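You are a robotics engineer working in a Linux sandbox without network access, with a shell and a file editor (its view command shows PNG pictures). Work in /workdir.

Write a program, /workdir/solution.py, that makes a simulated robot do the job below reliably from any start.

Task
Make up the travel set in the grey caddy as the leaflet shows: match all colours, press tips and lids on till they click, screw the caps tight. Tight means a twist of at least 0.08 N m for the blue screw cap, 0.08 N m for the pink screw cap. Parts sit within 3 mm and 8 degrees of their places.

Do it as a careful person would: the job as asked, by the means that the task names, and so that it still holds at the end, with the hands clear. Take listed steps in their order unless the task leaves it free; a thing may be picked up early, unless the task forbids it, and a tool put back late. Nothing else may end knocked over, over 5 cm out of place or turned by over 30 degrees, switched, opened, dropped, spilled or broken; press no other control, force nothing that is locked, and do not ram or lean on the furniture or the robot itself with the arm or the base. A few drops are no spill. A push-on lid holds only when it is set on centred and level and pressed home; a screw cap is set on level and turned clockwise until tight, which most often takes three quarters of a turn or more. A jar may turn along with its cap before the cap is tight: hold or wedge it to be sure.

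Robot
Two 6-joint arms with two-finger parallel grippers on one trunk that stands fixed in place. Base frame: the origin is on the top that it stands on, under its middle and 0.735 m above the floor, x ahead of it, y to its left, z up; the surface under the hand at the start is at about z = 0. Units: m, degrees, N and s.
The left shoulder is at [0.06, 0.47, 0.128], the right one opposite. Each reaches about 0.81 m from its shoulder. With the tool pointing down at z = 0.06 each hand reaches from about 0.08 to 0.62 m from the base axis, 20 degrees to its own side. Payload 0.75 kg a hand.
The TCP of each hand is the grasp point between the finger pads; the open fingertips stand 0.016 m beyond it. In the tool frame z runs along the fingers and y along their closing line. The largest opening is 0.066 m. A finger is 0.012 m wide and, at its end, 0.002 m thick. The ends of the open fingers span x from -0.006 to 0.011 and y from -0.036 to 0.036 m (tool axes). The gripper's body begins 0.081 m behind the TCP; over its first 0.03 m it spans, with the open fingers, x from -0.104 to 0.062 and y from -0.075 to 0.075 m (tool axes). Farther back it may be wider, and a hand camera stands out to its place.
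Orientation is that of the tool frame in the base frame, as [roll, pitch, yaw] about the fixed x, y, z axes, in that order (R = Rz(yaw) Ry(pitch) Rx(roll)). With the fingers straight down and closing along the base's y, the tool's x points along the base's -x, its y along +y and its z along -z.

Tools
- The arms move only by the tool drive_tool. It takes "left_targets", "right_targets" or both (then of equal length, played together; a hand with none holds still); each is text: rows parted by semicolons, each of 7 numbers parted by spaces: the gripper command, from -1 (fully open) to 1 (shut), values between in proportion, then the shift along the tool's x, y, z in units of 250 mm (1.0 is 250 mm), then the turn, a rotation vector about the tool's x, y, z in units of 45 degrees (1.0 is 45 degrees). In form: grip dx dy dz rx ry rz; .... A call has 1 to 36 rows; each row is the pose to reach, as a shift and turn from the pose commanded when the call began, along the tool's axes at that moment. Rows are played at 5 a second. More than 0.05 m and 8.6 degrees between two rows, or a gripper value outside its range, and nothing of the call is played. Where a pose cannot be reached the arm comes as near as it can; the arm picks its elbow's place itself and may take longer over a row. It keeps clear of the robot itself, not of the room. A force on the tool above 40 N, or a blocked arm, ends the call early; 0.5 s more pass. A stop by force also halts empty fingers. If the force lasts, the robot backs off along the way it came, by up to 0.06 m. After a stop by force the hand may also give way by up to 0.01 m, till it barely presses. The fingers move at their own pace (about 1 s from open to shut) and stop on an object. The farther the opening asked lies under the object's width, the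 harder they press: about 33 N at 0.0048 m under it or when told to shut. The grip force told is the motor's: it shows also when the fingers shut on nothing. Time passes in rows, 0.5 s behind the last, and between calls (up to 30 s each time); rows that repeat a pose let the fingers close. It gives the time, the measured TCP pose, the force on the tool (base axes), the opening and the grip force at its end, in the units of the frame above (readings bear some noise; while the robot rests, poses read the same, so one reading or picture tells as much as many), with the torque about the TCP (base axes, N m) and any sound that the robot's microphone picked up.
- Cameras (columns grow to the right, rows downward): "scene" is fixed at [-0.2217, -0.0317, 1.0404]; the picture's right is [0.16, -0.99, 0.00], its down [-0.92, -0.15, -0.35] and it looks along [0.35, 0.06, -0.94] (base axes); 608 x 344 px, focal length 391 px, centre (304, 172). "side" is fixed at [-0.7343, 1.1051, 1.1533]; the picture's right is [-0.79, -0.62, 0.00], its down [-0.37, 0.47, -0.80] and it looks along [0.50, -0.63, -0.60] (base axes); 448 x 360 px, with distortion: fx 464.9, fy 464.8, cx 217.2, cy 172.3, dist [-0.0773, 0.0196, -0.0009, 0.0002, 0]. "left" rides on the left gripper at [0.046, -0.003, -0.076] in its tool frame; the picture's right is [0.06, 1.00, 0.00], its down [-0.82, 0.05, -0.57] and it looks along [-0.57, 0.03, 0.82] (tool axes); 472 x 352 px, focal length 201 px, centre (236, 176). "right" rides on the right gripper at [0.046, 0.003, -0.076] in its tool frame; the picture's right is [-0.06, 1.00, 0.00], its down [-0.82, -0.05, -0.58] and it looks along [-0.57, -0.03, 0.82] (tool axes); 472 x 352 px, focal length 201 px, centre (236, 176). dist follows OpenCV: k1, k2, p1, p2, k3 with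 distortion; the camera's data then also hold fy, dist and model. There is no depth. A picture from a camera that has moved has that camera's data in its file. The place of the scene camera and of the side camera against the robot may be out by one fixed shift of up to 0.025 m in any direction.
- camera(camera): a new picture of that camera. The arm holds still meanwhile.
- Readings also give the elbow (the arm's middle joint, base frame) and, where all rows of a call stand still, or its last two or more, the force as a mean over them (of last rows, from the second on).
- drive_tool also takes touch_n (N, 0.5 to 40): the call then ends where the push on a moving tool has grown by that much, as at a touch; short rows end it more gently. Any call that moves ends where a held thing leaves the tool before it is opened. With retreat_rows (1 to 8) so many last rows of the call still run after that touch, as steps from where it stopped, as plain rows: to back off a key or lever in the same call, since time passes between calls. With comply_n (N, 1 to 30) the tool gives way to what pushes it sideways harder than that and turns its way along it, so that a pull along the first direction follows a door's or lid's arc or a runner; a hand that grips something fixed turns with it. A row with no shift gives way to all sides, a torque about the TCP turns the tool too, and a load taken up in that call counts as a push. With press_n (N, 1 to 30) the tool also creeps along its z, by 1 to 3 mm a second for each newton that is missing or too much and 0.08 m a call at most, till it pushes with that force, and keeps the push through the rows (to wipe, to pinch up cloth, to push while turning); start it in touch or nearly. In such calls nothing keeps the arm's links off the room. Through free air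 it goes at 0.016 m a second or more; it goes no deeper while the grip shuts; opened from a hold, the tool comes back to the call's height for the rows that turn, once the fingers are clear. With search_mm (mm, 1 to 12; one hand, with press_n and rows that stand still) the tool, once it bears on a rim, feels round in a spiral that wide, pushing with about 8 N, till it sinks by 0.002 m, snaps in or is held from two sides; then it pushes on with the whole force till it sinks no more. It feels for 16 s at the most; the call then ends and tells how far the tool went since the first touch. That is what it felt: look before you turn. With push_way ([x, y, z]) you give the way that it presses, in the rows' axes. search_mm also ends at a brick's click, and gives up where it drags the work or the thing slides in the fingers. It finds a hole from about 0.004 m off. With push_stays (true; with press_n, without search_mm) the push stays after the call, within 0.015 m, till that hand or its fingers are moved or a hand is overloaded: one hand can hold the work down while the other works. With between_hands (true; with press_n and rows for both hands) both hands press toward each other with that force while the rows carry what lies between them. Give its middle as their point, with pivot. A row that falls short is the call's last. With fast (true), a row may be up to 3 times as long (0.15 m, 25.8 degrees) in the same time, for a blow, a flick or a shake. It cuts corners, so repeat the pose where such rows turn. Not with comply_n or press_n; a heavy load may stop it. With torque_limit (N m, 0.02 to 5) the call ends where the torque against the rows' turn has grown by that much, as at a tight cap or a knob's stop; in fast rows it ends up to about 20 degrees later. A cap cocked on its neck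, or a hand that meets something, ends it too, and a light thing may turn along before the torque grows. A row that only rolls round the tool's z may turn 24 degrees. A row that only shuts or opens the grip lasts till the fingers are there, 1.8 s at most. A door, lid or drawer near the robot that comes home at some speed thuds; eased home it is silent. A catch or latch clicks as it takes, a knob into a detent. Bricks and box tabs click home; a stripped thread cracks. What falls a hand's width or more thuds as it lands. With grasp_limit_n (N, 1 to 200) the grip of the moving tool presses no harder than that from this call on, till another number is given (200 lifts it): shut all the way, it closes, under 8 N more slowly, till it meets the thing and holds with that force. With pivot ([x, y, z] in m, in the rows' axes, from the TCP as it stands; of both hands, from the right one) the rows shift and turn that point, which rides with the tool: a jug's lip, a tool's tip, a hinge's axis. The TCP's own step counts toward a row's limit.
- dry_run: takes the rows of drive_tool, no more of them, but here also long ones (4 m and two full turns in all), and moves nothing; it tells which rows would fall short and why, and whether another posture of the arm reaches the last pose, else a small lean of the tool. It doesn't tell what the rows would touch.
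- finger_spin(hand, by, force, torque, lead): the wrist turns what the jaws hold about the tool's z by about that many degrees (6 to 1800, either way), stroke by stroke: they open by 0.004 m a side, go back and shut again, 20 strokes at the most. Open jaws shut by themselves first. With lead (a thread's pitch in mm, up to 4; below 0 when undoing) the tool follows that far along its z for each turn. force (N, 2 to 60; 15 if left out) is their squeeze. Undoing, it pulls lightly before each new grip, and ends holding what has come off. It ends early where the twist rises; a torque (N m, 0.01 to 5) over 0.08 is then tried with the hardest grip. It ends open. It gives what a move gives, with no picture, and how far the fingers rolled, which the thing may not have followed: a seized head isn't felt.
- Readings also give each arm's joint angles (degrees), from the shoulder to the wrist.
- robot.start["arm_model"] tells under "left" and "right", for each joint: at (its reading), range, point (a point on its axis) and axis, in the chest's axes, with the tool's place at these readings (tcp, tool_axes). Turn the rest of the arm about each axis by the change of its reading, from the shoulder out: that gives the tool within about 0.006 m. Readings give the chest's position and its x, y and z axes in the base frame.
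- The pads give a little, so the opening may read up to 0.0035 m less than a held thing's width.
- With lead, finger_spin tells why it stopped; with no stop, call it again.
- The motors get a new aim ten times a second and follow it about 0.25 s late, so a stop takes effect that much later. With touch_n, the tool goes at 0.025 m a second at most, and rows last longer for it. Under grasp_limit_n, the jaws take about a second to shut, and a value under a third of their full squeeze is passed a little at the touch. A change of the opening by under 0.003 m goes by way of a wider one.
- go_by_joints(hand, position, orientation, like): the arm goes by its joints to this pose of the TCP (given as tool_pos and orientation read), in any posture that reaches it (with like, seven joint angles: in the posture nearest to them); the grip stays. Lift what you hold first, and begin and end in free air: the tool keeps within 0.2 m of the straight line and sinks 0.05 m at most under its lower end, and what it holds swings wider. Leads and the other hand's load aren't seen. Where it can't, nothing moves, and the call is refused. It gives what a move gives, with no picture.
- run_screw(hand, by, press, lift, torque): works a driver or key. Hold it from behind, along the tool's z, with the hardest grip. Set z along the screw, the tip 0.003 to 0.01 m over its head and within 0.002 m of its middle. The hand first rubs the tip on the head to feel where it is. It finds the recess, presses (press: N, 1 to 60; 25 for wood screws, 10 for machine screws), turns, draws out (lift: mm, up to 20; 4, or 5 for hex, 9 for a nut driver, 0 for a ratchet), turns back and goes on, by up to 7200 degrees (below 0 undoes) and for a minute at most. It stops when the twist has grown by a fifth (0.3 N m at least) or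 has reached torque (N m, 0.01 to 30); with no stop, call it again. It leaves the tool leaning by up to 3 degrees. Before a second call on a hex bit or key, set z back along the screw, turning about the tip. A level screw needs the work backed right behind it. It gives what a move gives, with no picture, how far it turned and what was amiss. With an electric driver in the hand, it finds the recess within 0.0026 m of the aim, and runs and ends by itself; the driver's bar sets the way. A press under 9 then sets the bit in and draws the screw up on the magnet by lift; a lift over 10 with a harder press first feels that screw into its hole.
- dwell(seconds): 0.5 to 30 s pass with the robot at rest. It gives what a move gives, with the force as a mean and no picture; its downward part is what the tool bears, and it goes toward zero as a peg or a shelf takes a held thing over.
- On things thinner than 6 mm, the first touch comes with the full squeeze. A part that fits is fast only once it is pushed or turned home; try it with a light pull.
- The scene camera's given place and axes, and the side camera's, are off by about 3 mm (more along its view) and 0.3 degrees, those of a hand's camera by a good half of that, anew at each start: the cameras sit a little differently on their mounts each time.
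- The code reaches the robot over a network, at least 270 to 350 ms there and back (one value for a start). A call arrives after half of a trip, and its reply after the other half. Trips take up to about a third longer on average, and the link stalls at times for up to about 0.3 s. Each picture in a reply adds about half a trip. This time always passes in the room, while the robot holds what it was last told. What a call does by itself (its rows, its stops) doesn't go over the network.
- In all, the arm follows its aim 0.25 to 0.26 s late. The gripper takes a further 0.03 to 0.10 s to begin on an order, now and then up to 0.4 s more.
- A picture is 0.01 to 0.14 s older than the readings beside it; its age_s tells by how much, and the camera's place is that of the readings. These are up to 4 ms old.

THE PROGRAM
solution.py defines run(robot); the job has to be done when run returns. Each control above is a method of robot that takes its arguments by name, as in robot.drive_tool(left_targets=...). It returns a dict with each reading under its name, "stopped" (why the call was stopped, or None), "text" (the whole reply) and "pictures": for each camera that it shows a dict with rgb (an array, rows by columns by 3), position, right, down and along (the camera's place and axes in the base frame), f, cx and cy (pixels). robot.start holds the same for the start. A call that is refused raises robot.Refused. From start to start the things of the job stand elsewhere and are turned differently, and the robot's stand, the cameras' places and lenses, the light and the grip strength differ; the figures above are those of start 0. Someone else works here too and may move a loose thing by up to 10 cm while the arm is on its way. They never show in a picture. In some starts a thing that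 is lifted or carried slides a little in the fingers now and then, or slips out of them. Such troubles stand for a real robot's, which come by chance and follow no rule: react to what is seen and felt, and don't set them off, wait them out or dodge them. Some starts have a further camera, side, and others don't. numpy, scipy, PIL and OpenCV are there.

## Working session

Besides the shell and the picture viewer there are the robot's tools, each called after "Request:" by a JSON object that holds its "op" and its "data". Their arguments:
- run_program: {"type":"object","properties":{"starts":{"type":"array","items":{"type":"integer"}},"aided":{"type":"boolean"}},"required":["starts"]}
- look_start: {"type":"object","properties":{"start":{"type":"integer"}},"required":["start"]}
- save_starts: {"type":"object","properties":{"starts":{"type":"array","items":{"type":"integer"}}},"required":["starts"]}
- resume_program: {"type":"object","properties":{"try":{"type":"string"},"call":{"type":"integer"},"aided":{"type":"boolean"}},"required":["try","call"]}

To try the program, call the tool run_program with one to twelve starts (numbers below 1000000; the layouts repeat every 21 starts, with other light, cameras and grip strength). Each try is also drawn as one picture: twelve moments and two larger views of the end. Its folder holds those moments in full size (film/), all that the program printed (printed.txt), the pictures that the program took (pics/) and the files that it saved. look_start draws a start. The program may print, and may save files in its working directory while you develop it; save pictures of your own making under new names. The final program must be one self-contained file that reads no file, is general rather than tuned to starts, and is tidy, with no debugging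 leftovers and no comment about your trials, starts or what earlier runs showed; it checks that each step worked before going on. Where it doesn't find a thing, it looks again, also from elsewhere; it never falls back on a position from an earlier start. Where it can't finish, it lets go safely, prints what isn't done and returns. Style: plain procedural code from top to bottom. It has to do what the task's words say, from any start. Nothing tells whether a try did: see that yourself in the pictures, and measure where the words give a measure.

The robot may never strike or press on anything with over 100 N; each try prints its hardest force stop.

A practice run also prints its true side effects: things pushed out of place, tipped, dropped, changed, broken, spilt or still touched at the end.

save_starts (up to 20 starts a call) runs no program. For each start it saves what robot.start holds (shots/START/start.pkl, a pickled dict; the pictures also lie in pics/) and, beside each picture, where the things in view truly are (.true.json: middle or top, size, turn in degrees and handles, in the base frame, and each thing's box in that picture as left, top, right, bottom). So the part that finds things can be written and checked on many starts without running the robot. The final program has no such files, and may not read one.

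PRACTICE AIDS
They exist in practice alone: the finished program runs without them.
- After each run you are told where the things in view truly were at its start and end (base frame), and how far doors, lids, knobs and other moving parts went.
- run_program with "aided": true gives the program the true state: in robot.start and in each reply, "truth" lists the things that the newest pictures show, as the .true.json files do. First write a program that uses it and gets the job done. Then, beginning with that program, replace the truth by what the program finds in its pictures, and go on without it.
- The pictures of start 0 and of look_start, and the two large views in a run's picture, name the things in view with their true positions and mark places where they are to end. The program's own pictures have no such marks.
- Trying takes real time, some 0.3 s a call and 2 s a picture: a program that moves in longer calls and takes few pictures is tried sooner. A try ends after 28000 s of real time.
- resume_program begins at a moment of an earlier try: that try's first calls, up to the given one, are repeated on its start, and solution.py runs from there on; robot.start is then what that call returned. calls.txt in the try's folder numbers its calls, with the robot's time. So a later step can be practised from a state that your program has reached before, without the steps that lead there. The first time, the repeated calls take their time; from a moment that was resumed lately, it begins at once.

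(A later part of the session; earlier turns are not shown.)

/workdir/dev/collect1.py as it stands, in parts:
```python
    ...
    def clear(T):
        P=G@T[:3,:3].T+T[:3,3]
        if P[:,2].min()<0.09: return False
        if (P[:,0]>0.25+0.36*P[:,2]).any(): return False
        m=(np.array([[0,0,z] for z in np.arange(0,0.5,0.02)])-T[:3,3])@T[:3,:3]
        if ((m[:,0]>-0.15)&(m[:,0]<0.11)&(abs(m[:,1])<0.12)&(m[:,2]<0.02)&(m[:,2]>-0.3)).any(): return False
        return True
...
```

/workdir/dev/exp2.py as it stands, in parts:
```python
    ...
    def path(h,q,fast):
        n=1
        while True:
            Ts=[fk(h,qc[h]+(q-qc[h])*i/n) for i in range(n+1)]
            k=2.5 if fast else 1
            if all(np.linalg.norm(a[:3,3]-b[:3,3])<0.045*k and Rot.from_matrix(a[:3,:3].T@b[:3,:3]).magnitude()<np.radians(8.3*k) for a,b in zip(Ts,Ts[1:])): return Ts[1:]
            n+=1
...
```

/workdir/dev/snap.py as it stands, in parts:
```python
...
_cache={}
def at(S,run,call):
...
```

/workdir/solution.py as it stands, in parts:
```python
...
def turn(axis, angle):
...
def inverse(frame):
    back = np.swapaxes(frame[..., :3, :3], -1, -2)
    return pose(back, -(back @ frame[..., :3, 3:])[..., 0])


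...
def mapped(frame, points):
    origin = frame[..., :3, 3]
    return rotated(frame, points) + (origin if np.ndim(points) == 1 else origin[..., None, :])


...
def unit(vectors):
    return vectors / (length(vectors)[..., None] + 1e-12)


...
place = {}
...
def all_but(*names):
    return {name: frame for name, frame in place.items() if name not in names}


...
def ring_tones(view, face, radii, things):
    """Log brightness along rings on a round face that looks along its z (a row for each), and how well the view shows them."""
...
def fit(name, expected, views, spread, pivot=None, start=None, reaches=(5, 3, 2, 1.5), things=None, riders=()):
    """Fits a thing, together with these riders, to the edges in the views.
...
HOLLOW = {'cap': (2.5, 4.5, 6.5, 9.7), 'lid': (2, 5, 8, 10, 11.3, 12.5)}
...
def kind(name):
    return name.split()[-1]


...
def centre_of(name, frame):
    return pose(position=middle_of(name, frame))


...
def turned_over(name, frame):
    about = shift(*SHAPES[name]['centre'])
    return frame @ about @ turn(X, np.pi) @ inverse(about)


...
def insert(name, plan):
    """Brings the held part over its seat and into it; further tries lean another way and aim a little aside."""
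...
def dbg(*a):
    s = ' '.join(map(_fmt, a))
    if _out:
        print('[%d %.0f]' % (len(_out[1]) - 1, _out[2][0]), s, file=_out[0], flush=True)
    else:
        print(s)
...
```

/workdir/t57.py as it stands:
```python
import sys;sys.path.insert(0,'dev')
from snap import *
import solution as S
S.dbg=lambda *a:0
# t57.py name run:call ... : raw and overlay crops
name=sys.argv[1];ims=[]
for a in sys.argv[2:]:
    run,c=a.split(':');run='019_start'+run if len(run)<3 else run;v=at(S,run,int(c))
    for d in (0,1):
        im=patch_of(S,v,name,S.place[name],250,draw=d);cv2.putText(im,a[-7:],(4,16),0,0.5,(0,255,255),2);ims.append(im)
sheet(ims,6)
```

View /workdir/v/a.png

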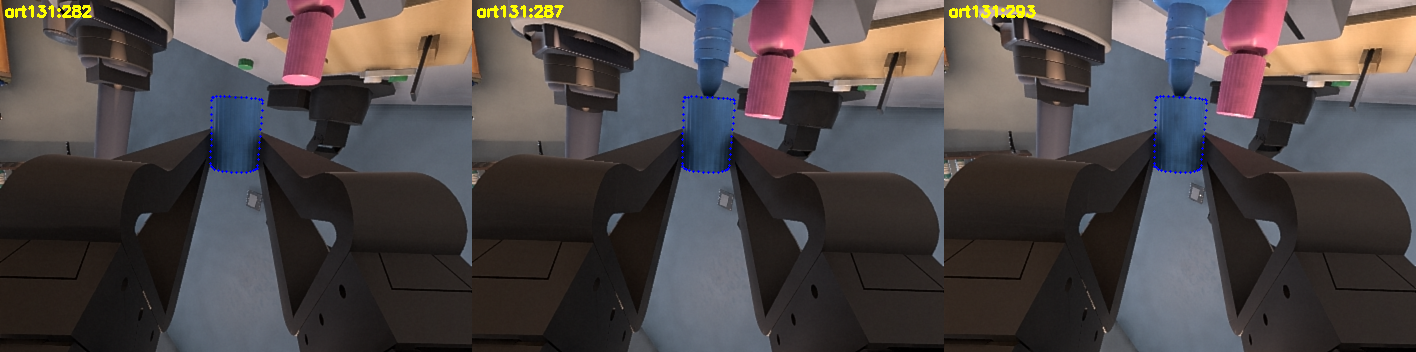

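```bash
cd /workdir; export OMP_NUM_THREADS=1; grep -n "def ring_tones" -A22 src/4_see.py; grep "found blue cap" runs/035_start131/dbg.txt; awk -F'[][ ]' '$2>=166 && $2<=172' runs/035_start131/dbg.txt | cut -c1-150; grep -n "camera" runs/035_start131/calls.txt | awk -F'[: ]' '($2>165&&$2<173)||($2>268&&$2<280)||($2>335&&$2<352){printf "%s ",$2}'; python3 t57.py "blue cap" 035_start131:168 035_start131:170 035_start131:172 035_start131:270 035_start131:272 035_start131:277 035_start131:339 035_start131:341 035_start131:343
```

```text
159:def ring_tones(view, face, radii, things):
160-    """Log brightness along rings on a round face that looks along its z (a row for each), and how well the view shows them."""
161-    sight = mapped(inverse(face), view['camera'][:3, 3])
162-    ring = rotated(turn(Z, np.arange(0, 360, 15) * DEG), [MM, 0, 0])
163-    points = mapped(face, np.vstack([ring * radius + 0.5 * MM * UP for radius in radii]))
164-    at = pixels(view, mapped(inverse(view['camera']), points))
165-    shown = (~behind_fingers(view, points, at) & ~hidden(view, points, things)).reshape(len(radii), -1).all(0)
166-    tones = np.log(sample(view['rgb'], at).max(1) + 10).reshape(len(radii), -1)
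167-    if shown.mean() < 0.6:
168-        return tones, 0
169-    return tones[:, shown], max(unit(sight)[Z] - 0.35, 0) * (0.1 / length(sight)) ** 2
170-
171-
172-def edge_on(name, frame, view):
173-    """Whether the thing is the mirror and the camera stands in its plane, so that nothing within that plane can be judged."""
174-    return name == 'mirror' and abs(mapped(inverse(frame), view['camera'][:3, 3])[Y]) < 0.03
175-
176-
177-def fit(name, expected, views, spread, pivot=None, start=None, reaches=(5, 3, 2, 1.5), things=None, riders=()):
178-    """Fits a thing, together with these riders, to the edges in the views.
179-
180-    It may move from the expected pose by about spread: mm along and degrees about the axes of pivot. Gives the
181-    pose, the share of its edges that were found, their number, and what they tell about the move.
[48 69] found blue cap loose ([184.5 55.6 11.5] 90.23 0.84 0.67)
[166 268]   caddy False 0.85 319.26 [0.2 -0.1 0.8 -0.3 -0.2 0.1]
[166 268]   host pink bottle 0.80 31.67 [0.1 0.1 -0.0 -0.1 0.1 -0.1]
[166 268]   in seat pink tip 0.47 22.96 free 24.72 [-0.1 0.3 -0.9 -2.4 2.8 0.0] [0.1 -0.2 1.6 0.1 0.2 -0.0]
[166 268]   bare 0.08816433 0.28 [0.0] [0.0]
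[166 268] CHECKPOINT blue tip call 166
[166 268] ==  blue cap loose
[166 268] PLAN blue cap cost=4.42 effort=0.31 hand=left slant=1.68 spin=0.00 opening=0.04 release=0.03 turn=4.71 stop=[346.7 412.3 11.4 90.0] (0 19 4 
[166 268] SHOVE None
[168 283]   caddy False 0.91 146.09 [-0.4 0.2 0.9 -0.5 0.2 -0.2]
[168 283]   review blue cap 0.80 66.76 [0.6 -0.0 -0.4]
[168 283]   review white lid 0.96 19.01 [0.4 -0.7 0.1]
[168 283]   review applicator 0.00 0.00 [0.0 0.0 0.0]
[170 286]   loose blue cap 0.83 83.24 [0.1 -0.3 -0.5 -1.3 -0.1 0.2] tilt 90.16
[172 288]   loose blue cap 0.94 138.86 [1.9 -30.4 0.1 0.0 -0.2 179.9] tilt 90.02
[172 288] TROUBLE blue cap the blue cap lies otherwise than it seemed
166 168 170 172 270 272 274 277 279 339 341 343 345 347 349 
```

View /workdir/v/a.png

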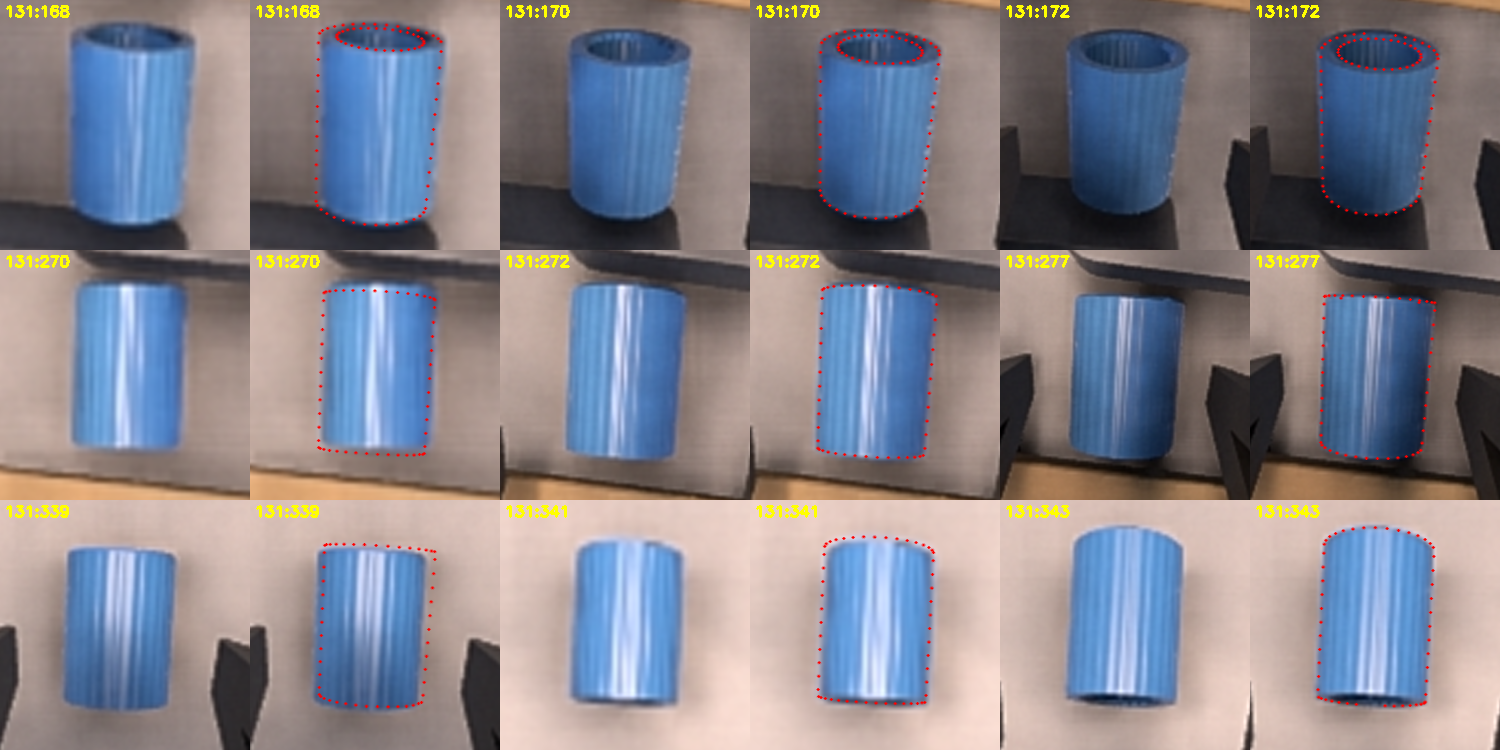

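```bash
cd /workdir; export OMP_NUM_THREADS=1 OPENBLAS_NUM_THREADS=1; cat > t111.py <<'E'
import sys,glob,re;sys.path.insert(0,'dev')
from snap import *
import snap
import solution as S
S.dbg=lambda *a:0
np.set_printoptions(precision=2,suppress=True)
for run in [r[5:] for r in sorted(glob.glob('runs/02[369]*')+glob.glob('runs/03[05]*'))][int(sys.argv[1])::2]:
    L=open('runs/%s/dbg.txt'%run).read().split('\n');last=None
    for i,l in enumerate(L):
        m=re.match(r'\[(\d+) \d+\]   loose (\w+ (?:cap|lid)) .*\[(.*)\] tilt (\S+)',l)
        if not m: continue
        c,name,mv,tilt=int(m[1]),m[2],np.array(m[3].split(),float),float(m[4])
        flip=np.linalg.norm(mv[3:])>120
        if not flip and not ('cap' in name and 45<tilt<135): continue
        v=at(S,run,c);fr=S.fit(name,S.place[name],[v],(2,2,1,2,2,3),S.centre_of(name,S.place[name]))['pose'];out=[]
        for sign,end in ((-1,fr),(1,S.turned_over(name,fr))):
            face=end@S.turn(0,np.pi);tones,w=S.ring_tones(v,face,S.HOLLOW[S.kind(name)],S.all_but(name))
            if w>0: out.append('%s cos %.2f w %.3f ptp %.2f'%('open' if sign<0 else 'shut',S.unit(S.mapped(S.inverse(face),v['camera'][:3,3]))[2],w,np.median(np.ptp(tones,axis=0))))
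        if out or flip: print(run[:3],run[9:],c,name,'tilt %.0f'%tilt,'FLIP' if flip else '',out)
    snap._cache.clear()
E
python3 t111.py 0 > /tmp/f1.txt 2>&1 & python3 t111.py 1 > /tmp/f2.txt 2>&1; wait; cat /tmp/f1.txt /tmp/f2.txt | sort -s -k1,2 | cut -c1-110 | tail -70
```

```text
023 10 233 blue cap tilt 90  ['shut cos 0.52 w 0.099 ptp 0.13']
023 10 235 blue cap tilt 90  ['shut cos 0.56 w 0.173 ptp 0.08']
023 10 239 blue cap tilt 90  ['shut cos 0.61 w 0.307 ptp 0.06']
023 10 323 pink cap tilt 90  ['shut cos 0.37 w 0.010 ptp 0.09']
023 15 259 pink cap tilt 90  ['shut cos 0.39 w 0.023 ptp 0.09']
023 15 261 pink cap tilt 90  ['shut cos 0.45 w 0.094 ptp 0.11']
023 15 263 pink cap tilt 90  ['shut cos 0.50 w 0.185 ptp 0.07']
023 19 303 pink cap tilt 90  ['shut cos 0.35 w 0.002 ptp 0.12']
023 5 167 blue cap tilt 90  ['open cos 0.35 w 0.001 ptp 0.28']
023 5 169 blue cap tilt 91  ['open cos 0.40 w 0.056 ptp 0.25']
026 103 310 pink cap tilt 90 FLIP ['shut cos 0.41 w 0.035 ptp 1.45']
026 103 315 pink cap tilt 90  ['shut cos 0.85 w 0.328 ptp 0.14']
026 103 317 pink cap tilt 90  ['shut cos 0.88 w 0.501 ptp 0.12']
026 103 319 pink cap tilt 90  ['shut cos 0.90 w 0.727 ptp 0.14']
026 110 206 blue cap tilt 90  ['open cos 0.39 w 0.030 ptp 0.25']
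026 110 208 blue cap tilt 91  ['open cos 0.43 w 0.083 ptp 0.26']
029 43 330 blue cap tilt 90  ['shut cos 0.39 w 0.027 ptp 0.08']
029 43 345 blue cap tilt 90 FLIP ['shut cos 0.50 w 0.101 ptp 0.75']
029 43 348 blue cap tilt 90  ['open cos 0.60 w 0.240 ptp 0.68']
029 45 189 blue cap tilt 90  ['open cos 0.35 w 0.001 ptp 0.60']
029 45 204 blue cap tilt 90 FLIP ['open cos 0.51 w 0.103 ptp 0.13']
029 45 207 blue cap tilt 90  ['shut cos 0.52 w 0.140 ptp 0.09']
029 45 221 blue cap tilt 90  ['shut cos 0.71 w 0.227 ptp 0.05']
029 45 223 blue cap tilt 90  ['shut cos 0.75 w 0.368 ptp 0.06']
029 45 226 blue cap tilt 90  ['shut cos 0.79 w 0.569 ptp 0.08']
029 48 219 blue cap tilt 90  ['shut cos 0.41 w 0.039 ptp 0.07']
029 48 234 blue cap tilt 90  ['shut cos 0.47 w 0.072 ptp 0.11']
030 115 231 pink cap tilt 90  ['shut cos 0.35 w 0.001 ptp 0.15']
035 124 389 pink cap tilt 90 FLIP ['shut cos 0.39 w 0.026 ptp 1.15']
035 124 394 pink cap tilt 90  ['shut cos 0.85 w 0.340 ptp 0.14']
035 124 396 pink cap tilt 90  ['shut cos 0.88 w 0.526 ptp 0.18']
035 124 400 pink cap tilt 90  ['shut cos 0.89 w 0.788 ptp 0.20']
035 131 172 blue cap tilt 90 FLIP []
035 131 414 blue cap tilt 180 FLIP ['shut cos 0.94 w 0.388 ptp 1.24']
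035 131 445 blue cap tilt 90  ['shut cos 0.36 w 0.004 ptp 0.10']
035 132 533 green lid tilt 180 FLIP ['shut cos 0.92 w 0.459 ptp 0.32']
035 132 573 green lid tilt 0 FLIP ['open cos 0.96 w 0.346 ptp 0.03']
035 133 340 pink cap tilt 90  ['shut cos 0.36 w 0.009 ptp 0.12']
035 136 317 pink cap tilt 90  ['shut cos 0.36 w 0.007 ptp 0.11']
```

```bash
cd /workdir; ls; wc src/*.py; cat build.sh; cat /tmp/ed.py
```

```text
__pycache__
build.sh
crop.py
dev
mock.py
mont.py
pics
resume.txt
runs
shots
solution.py
src
start0
t1.py
t10.py
t100.py
t101.py
t102.py
t103.py
t104.py
t105.py
t106.py
t107.py
t108.py
t109.py
t11.py
t110.py
t111.py
t12.py
t13.py
t14.py
t15.py
t16.py
t17.py
t18.py
t19.py
t2.py
t20.py
t21.py
t22.py
t23.py
t24.py
t25.py
t26.py
t27.py
t28.py
t29.py
t3.py
t30.py
t31.py
t32.py
t33.py
t34.py
t35.py
t36.py
t37.py
t38.py
t39.py
t4.py
t40.py
t41.py
t42.py
t43.py
t44.py
t45.py
t46.py
t47.py
t5.py
t50.py
t51.py
t52.py
t53.py
t54.py
t55.py
t56.py
t57.py
t58.py
t59.py
t6.py
t60.py
t61.py
t62.py
t63.py
t64.py
t65.py
t66.py
t67.py
t68.py
t69.py
t7.py
t70.py
t71.py
t72.py
t73.py
t74.py
t75.py
t76.py
t77.py
t78.py
t79.py
t8.py
t80.py
t81.py
t82.py
t83.py
t84.py
t85.py
t86.py
t87.py
t88.py
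t89.py
t9.py
t90.py
t91.py
t92.py
t93.py
t94.py
t95.py
t96.py
t97.py
t98.py
t99.py
truth.py
tt.py
v
   164    804   5953 src/1_geom.py
   194   1637  11838 src/2_shapes.py
   315   1893  14712 src/3_move.py
   216   1610  12703 src/4_see.py
   403   2797  21880 src/5_find.py
   234   2110  15181 src/6_plan.py
   745   4722  37579 src/7_handle.py
   161    755   6825 src/9_run.py
  2432  16328 126671 total
#!/bin/bash
# usage: build.sh [extra files]  -> solution.py
cd /workdir; cat src/[0-9]_*.py "$@" > solution.py; python -m py_compile solution.py && wc -l solution.py
import sys
def sub(f,old,new,n=1):
    p='/workdir/src/'+f;s=open(p).read()
    assert s.count(old)==n,(f,s.count(old),old[:60])
    open(p,'w').write(s.replace(old,new))
def between(f,a,b,new):
    p='/workdir/src/'+f;s=open(p).read()
    assert s.count(a)==1,(f,a,s.count(a));i=s.index(a);j=s.index(b,i+1)
    open(p,'w').write(s[:i]+new+s[j:])
```

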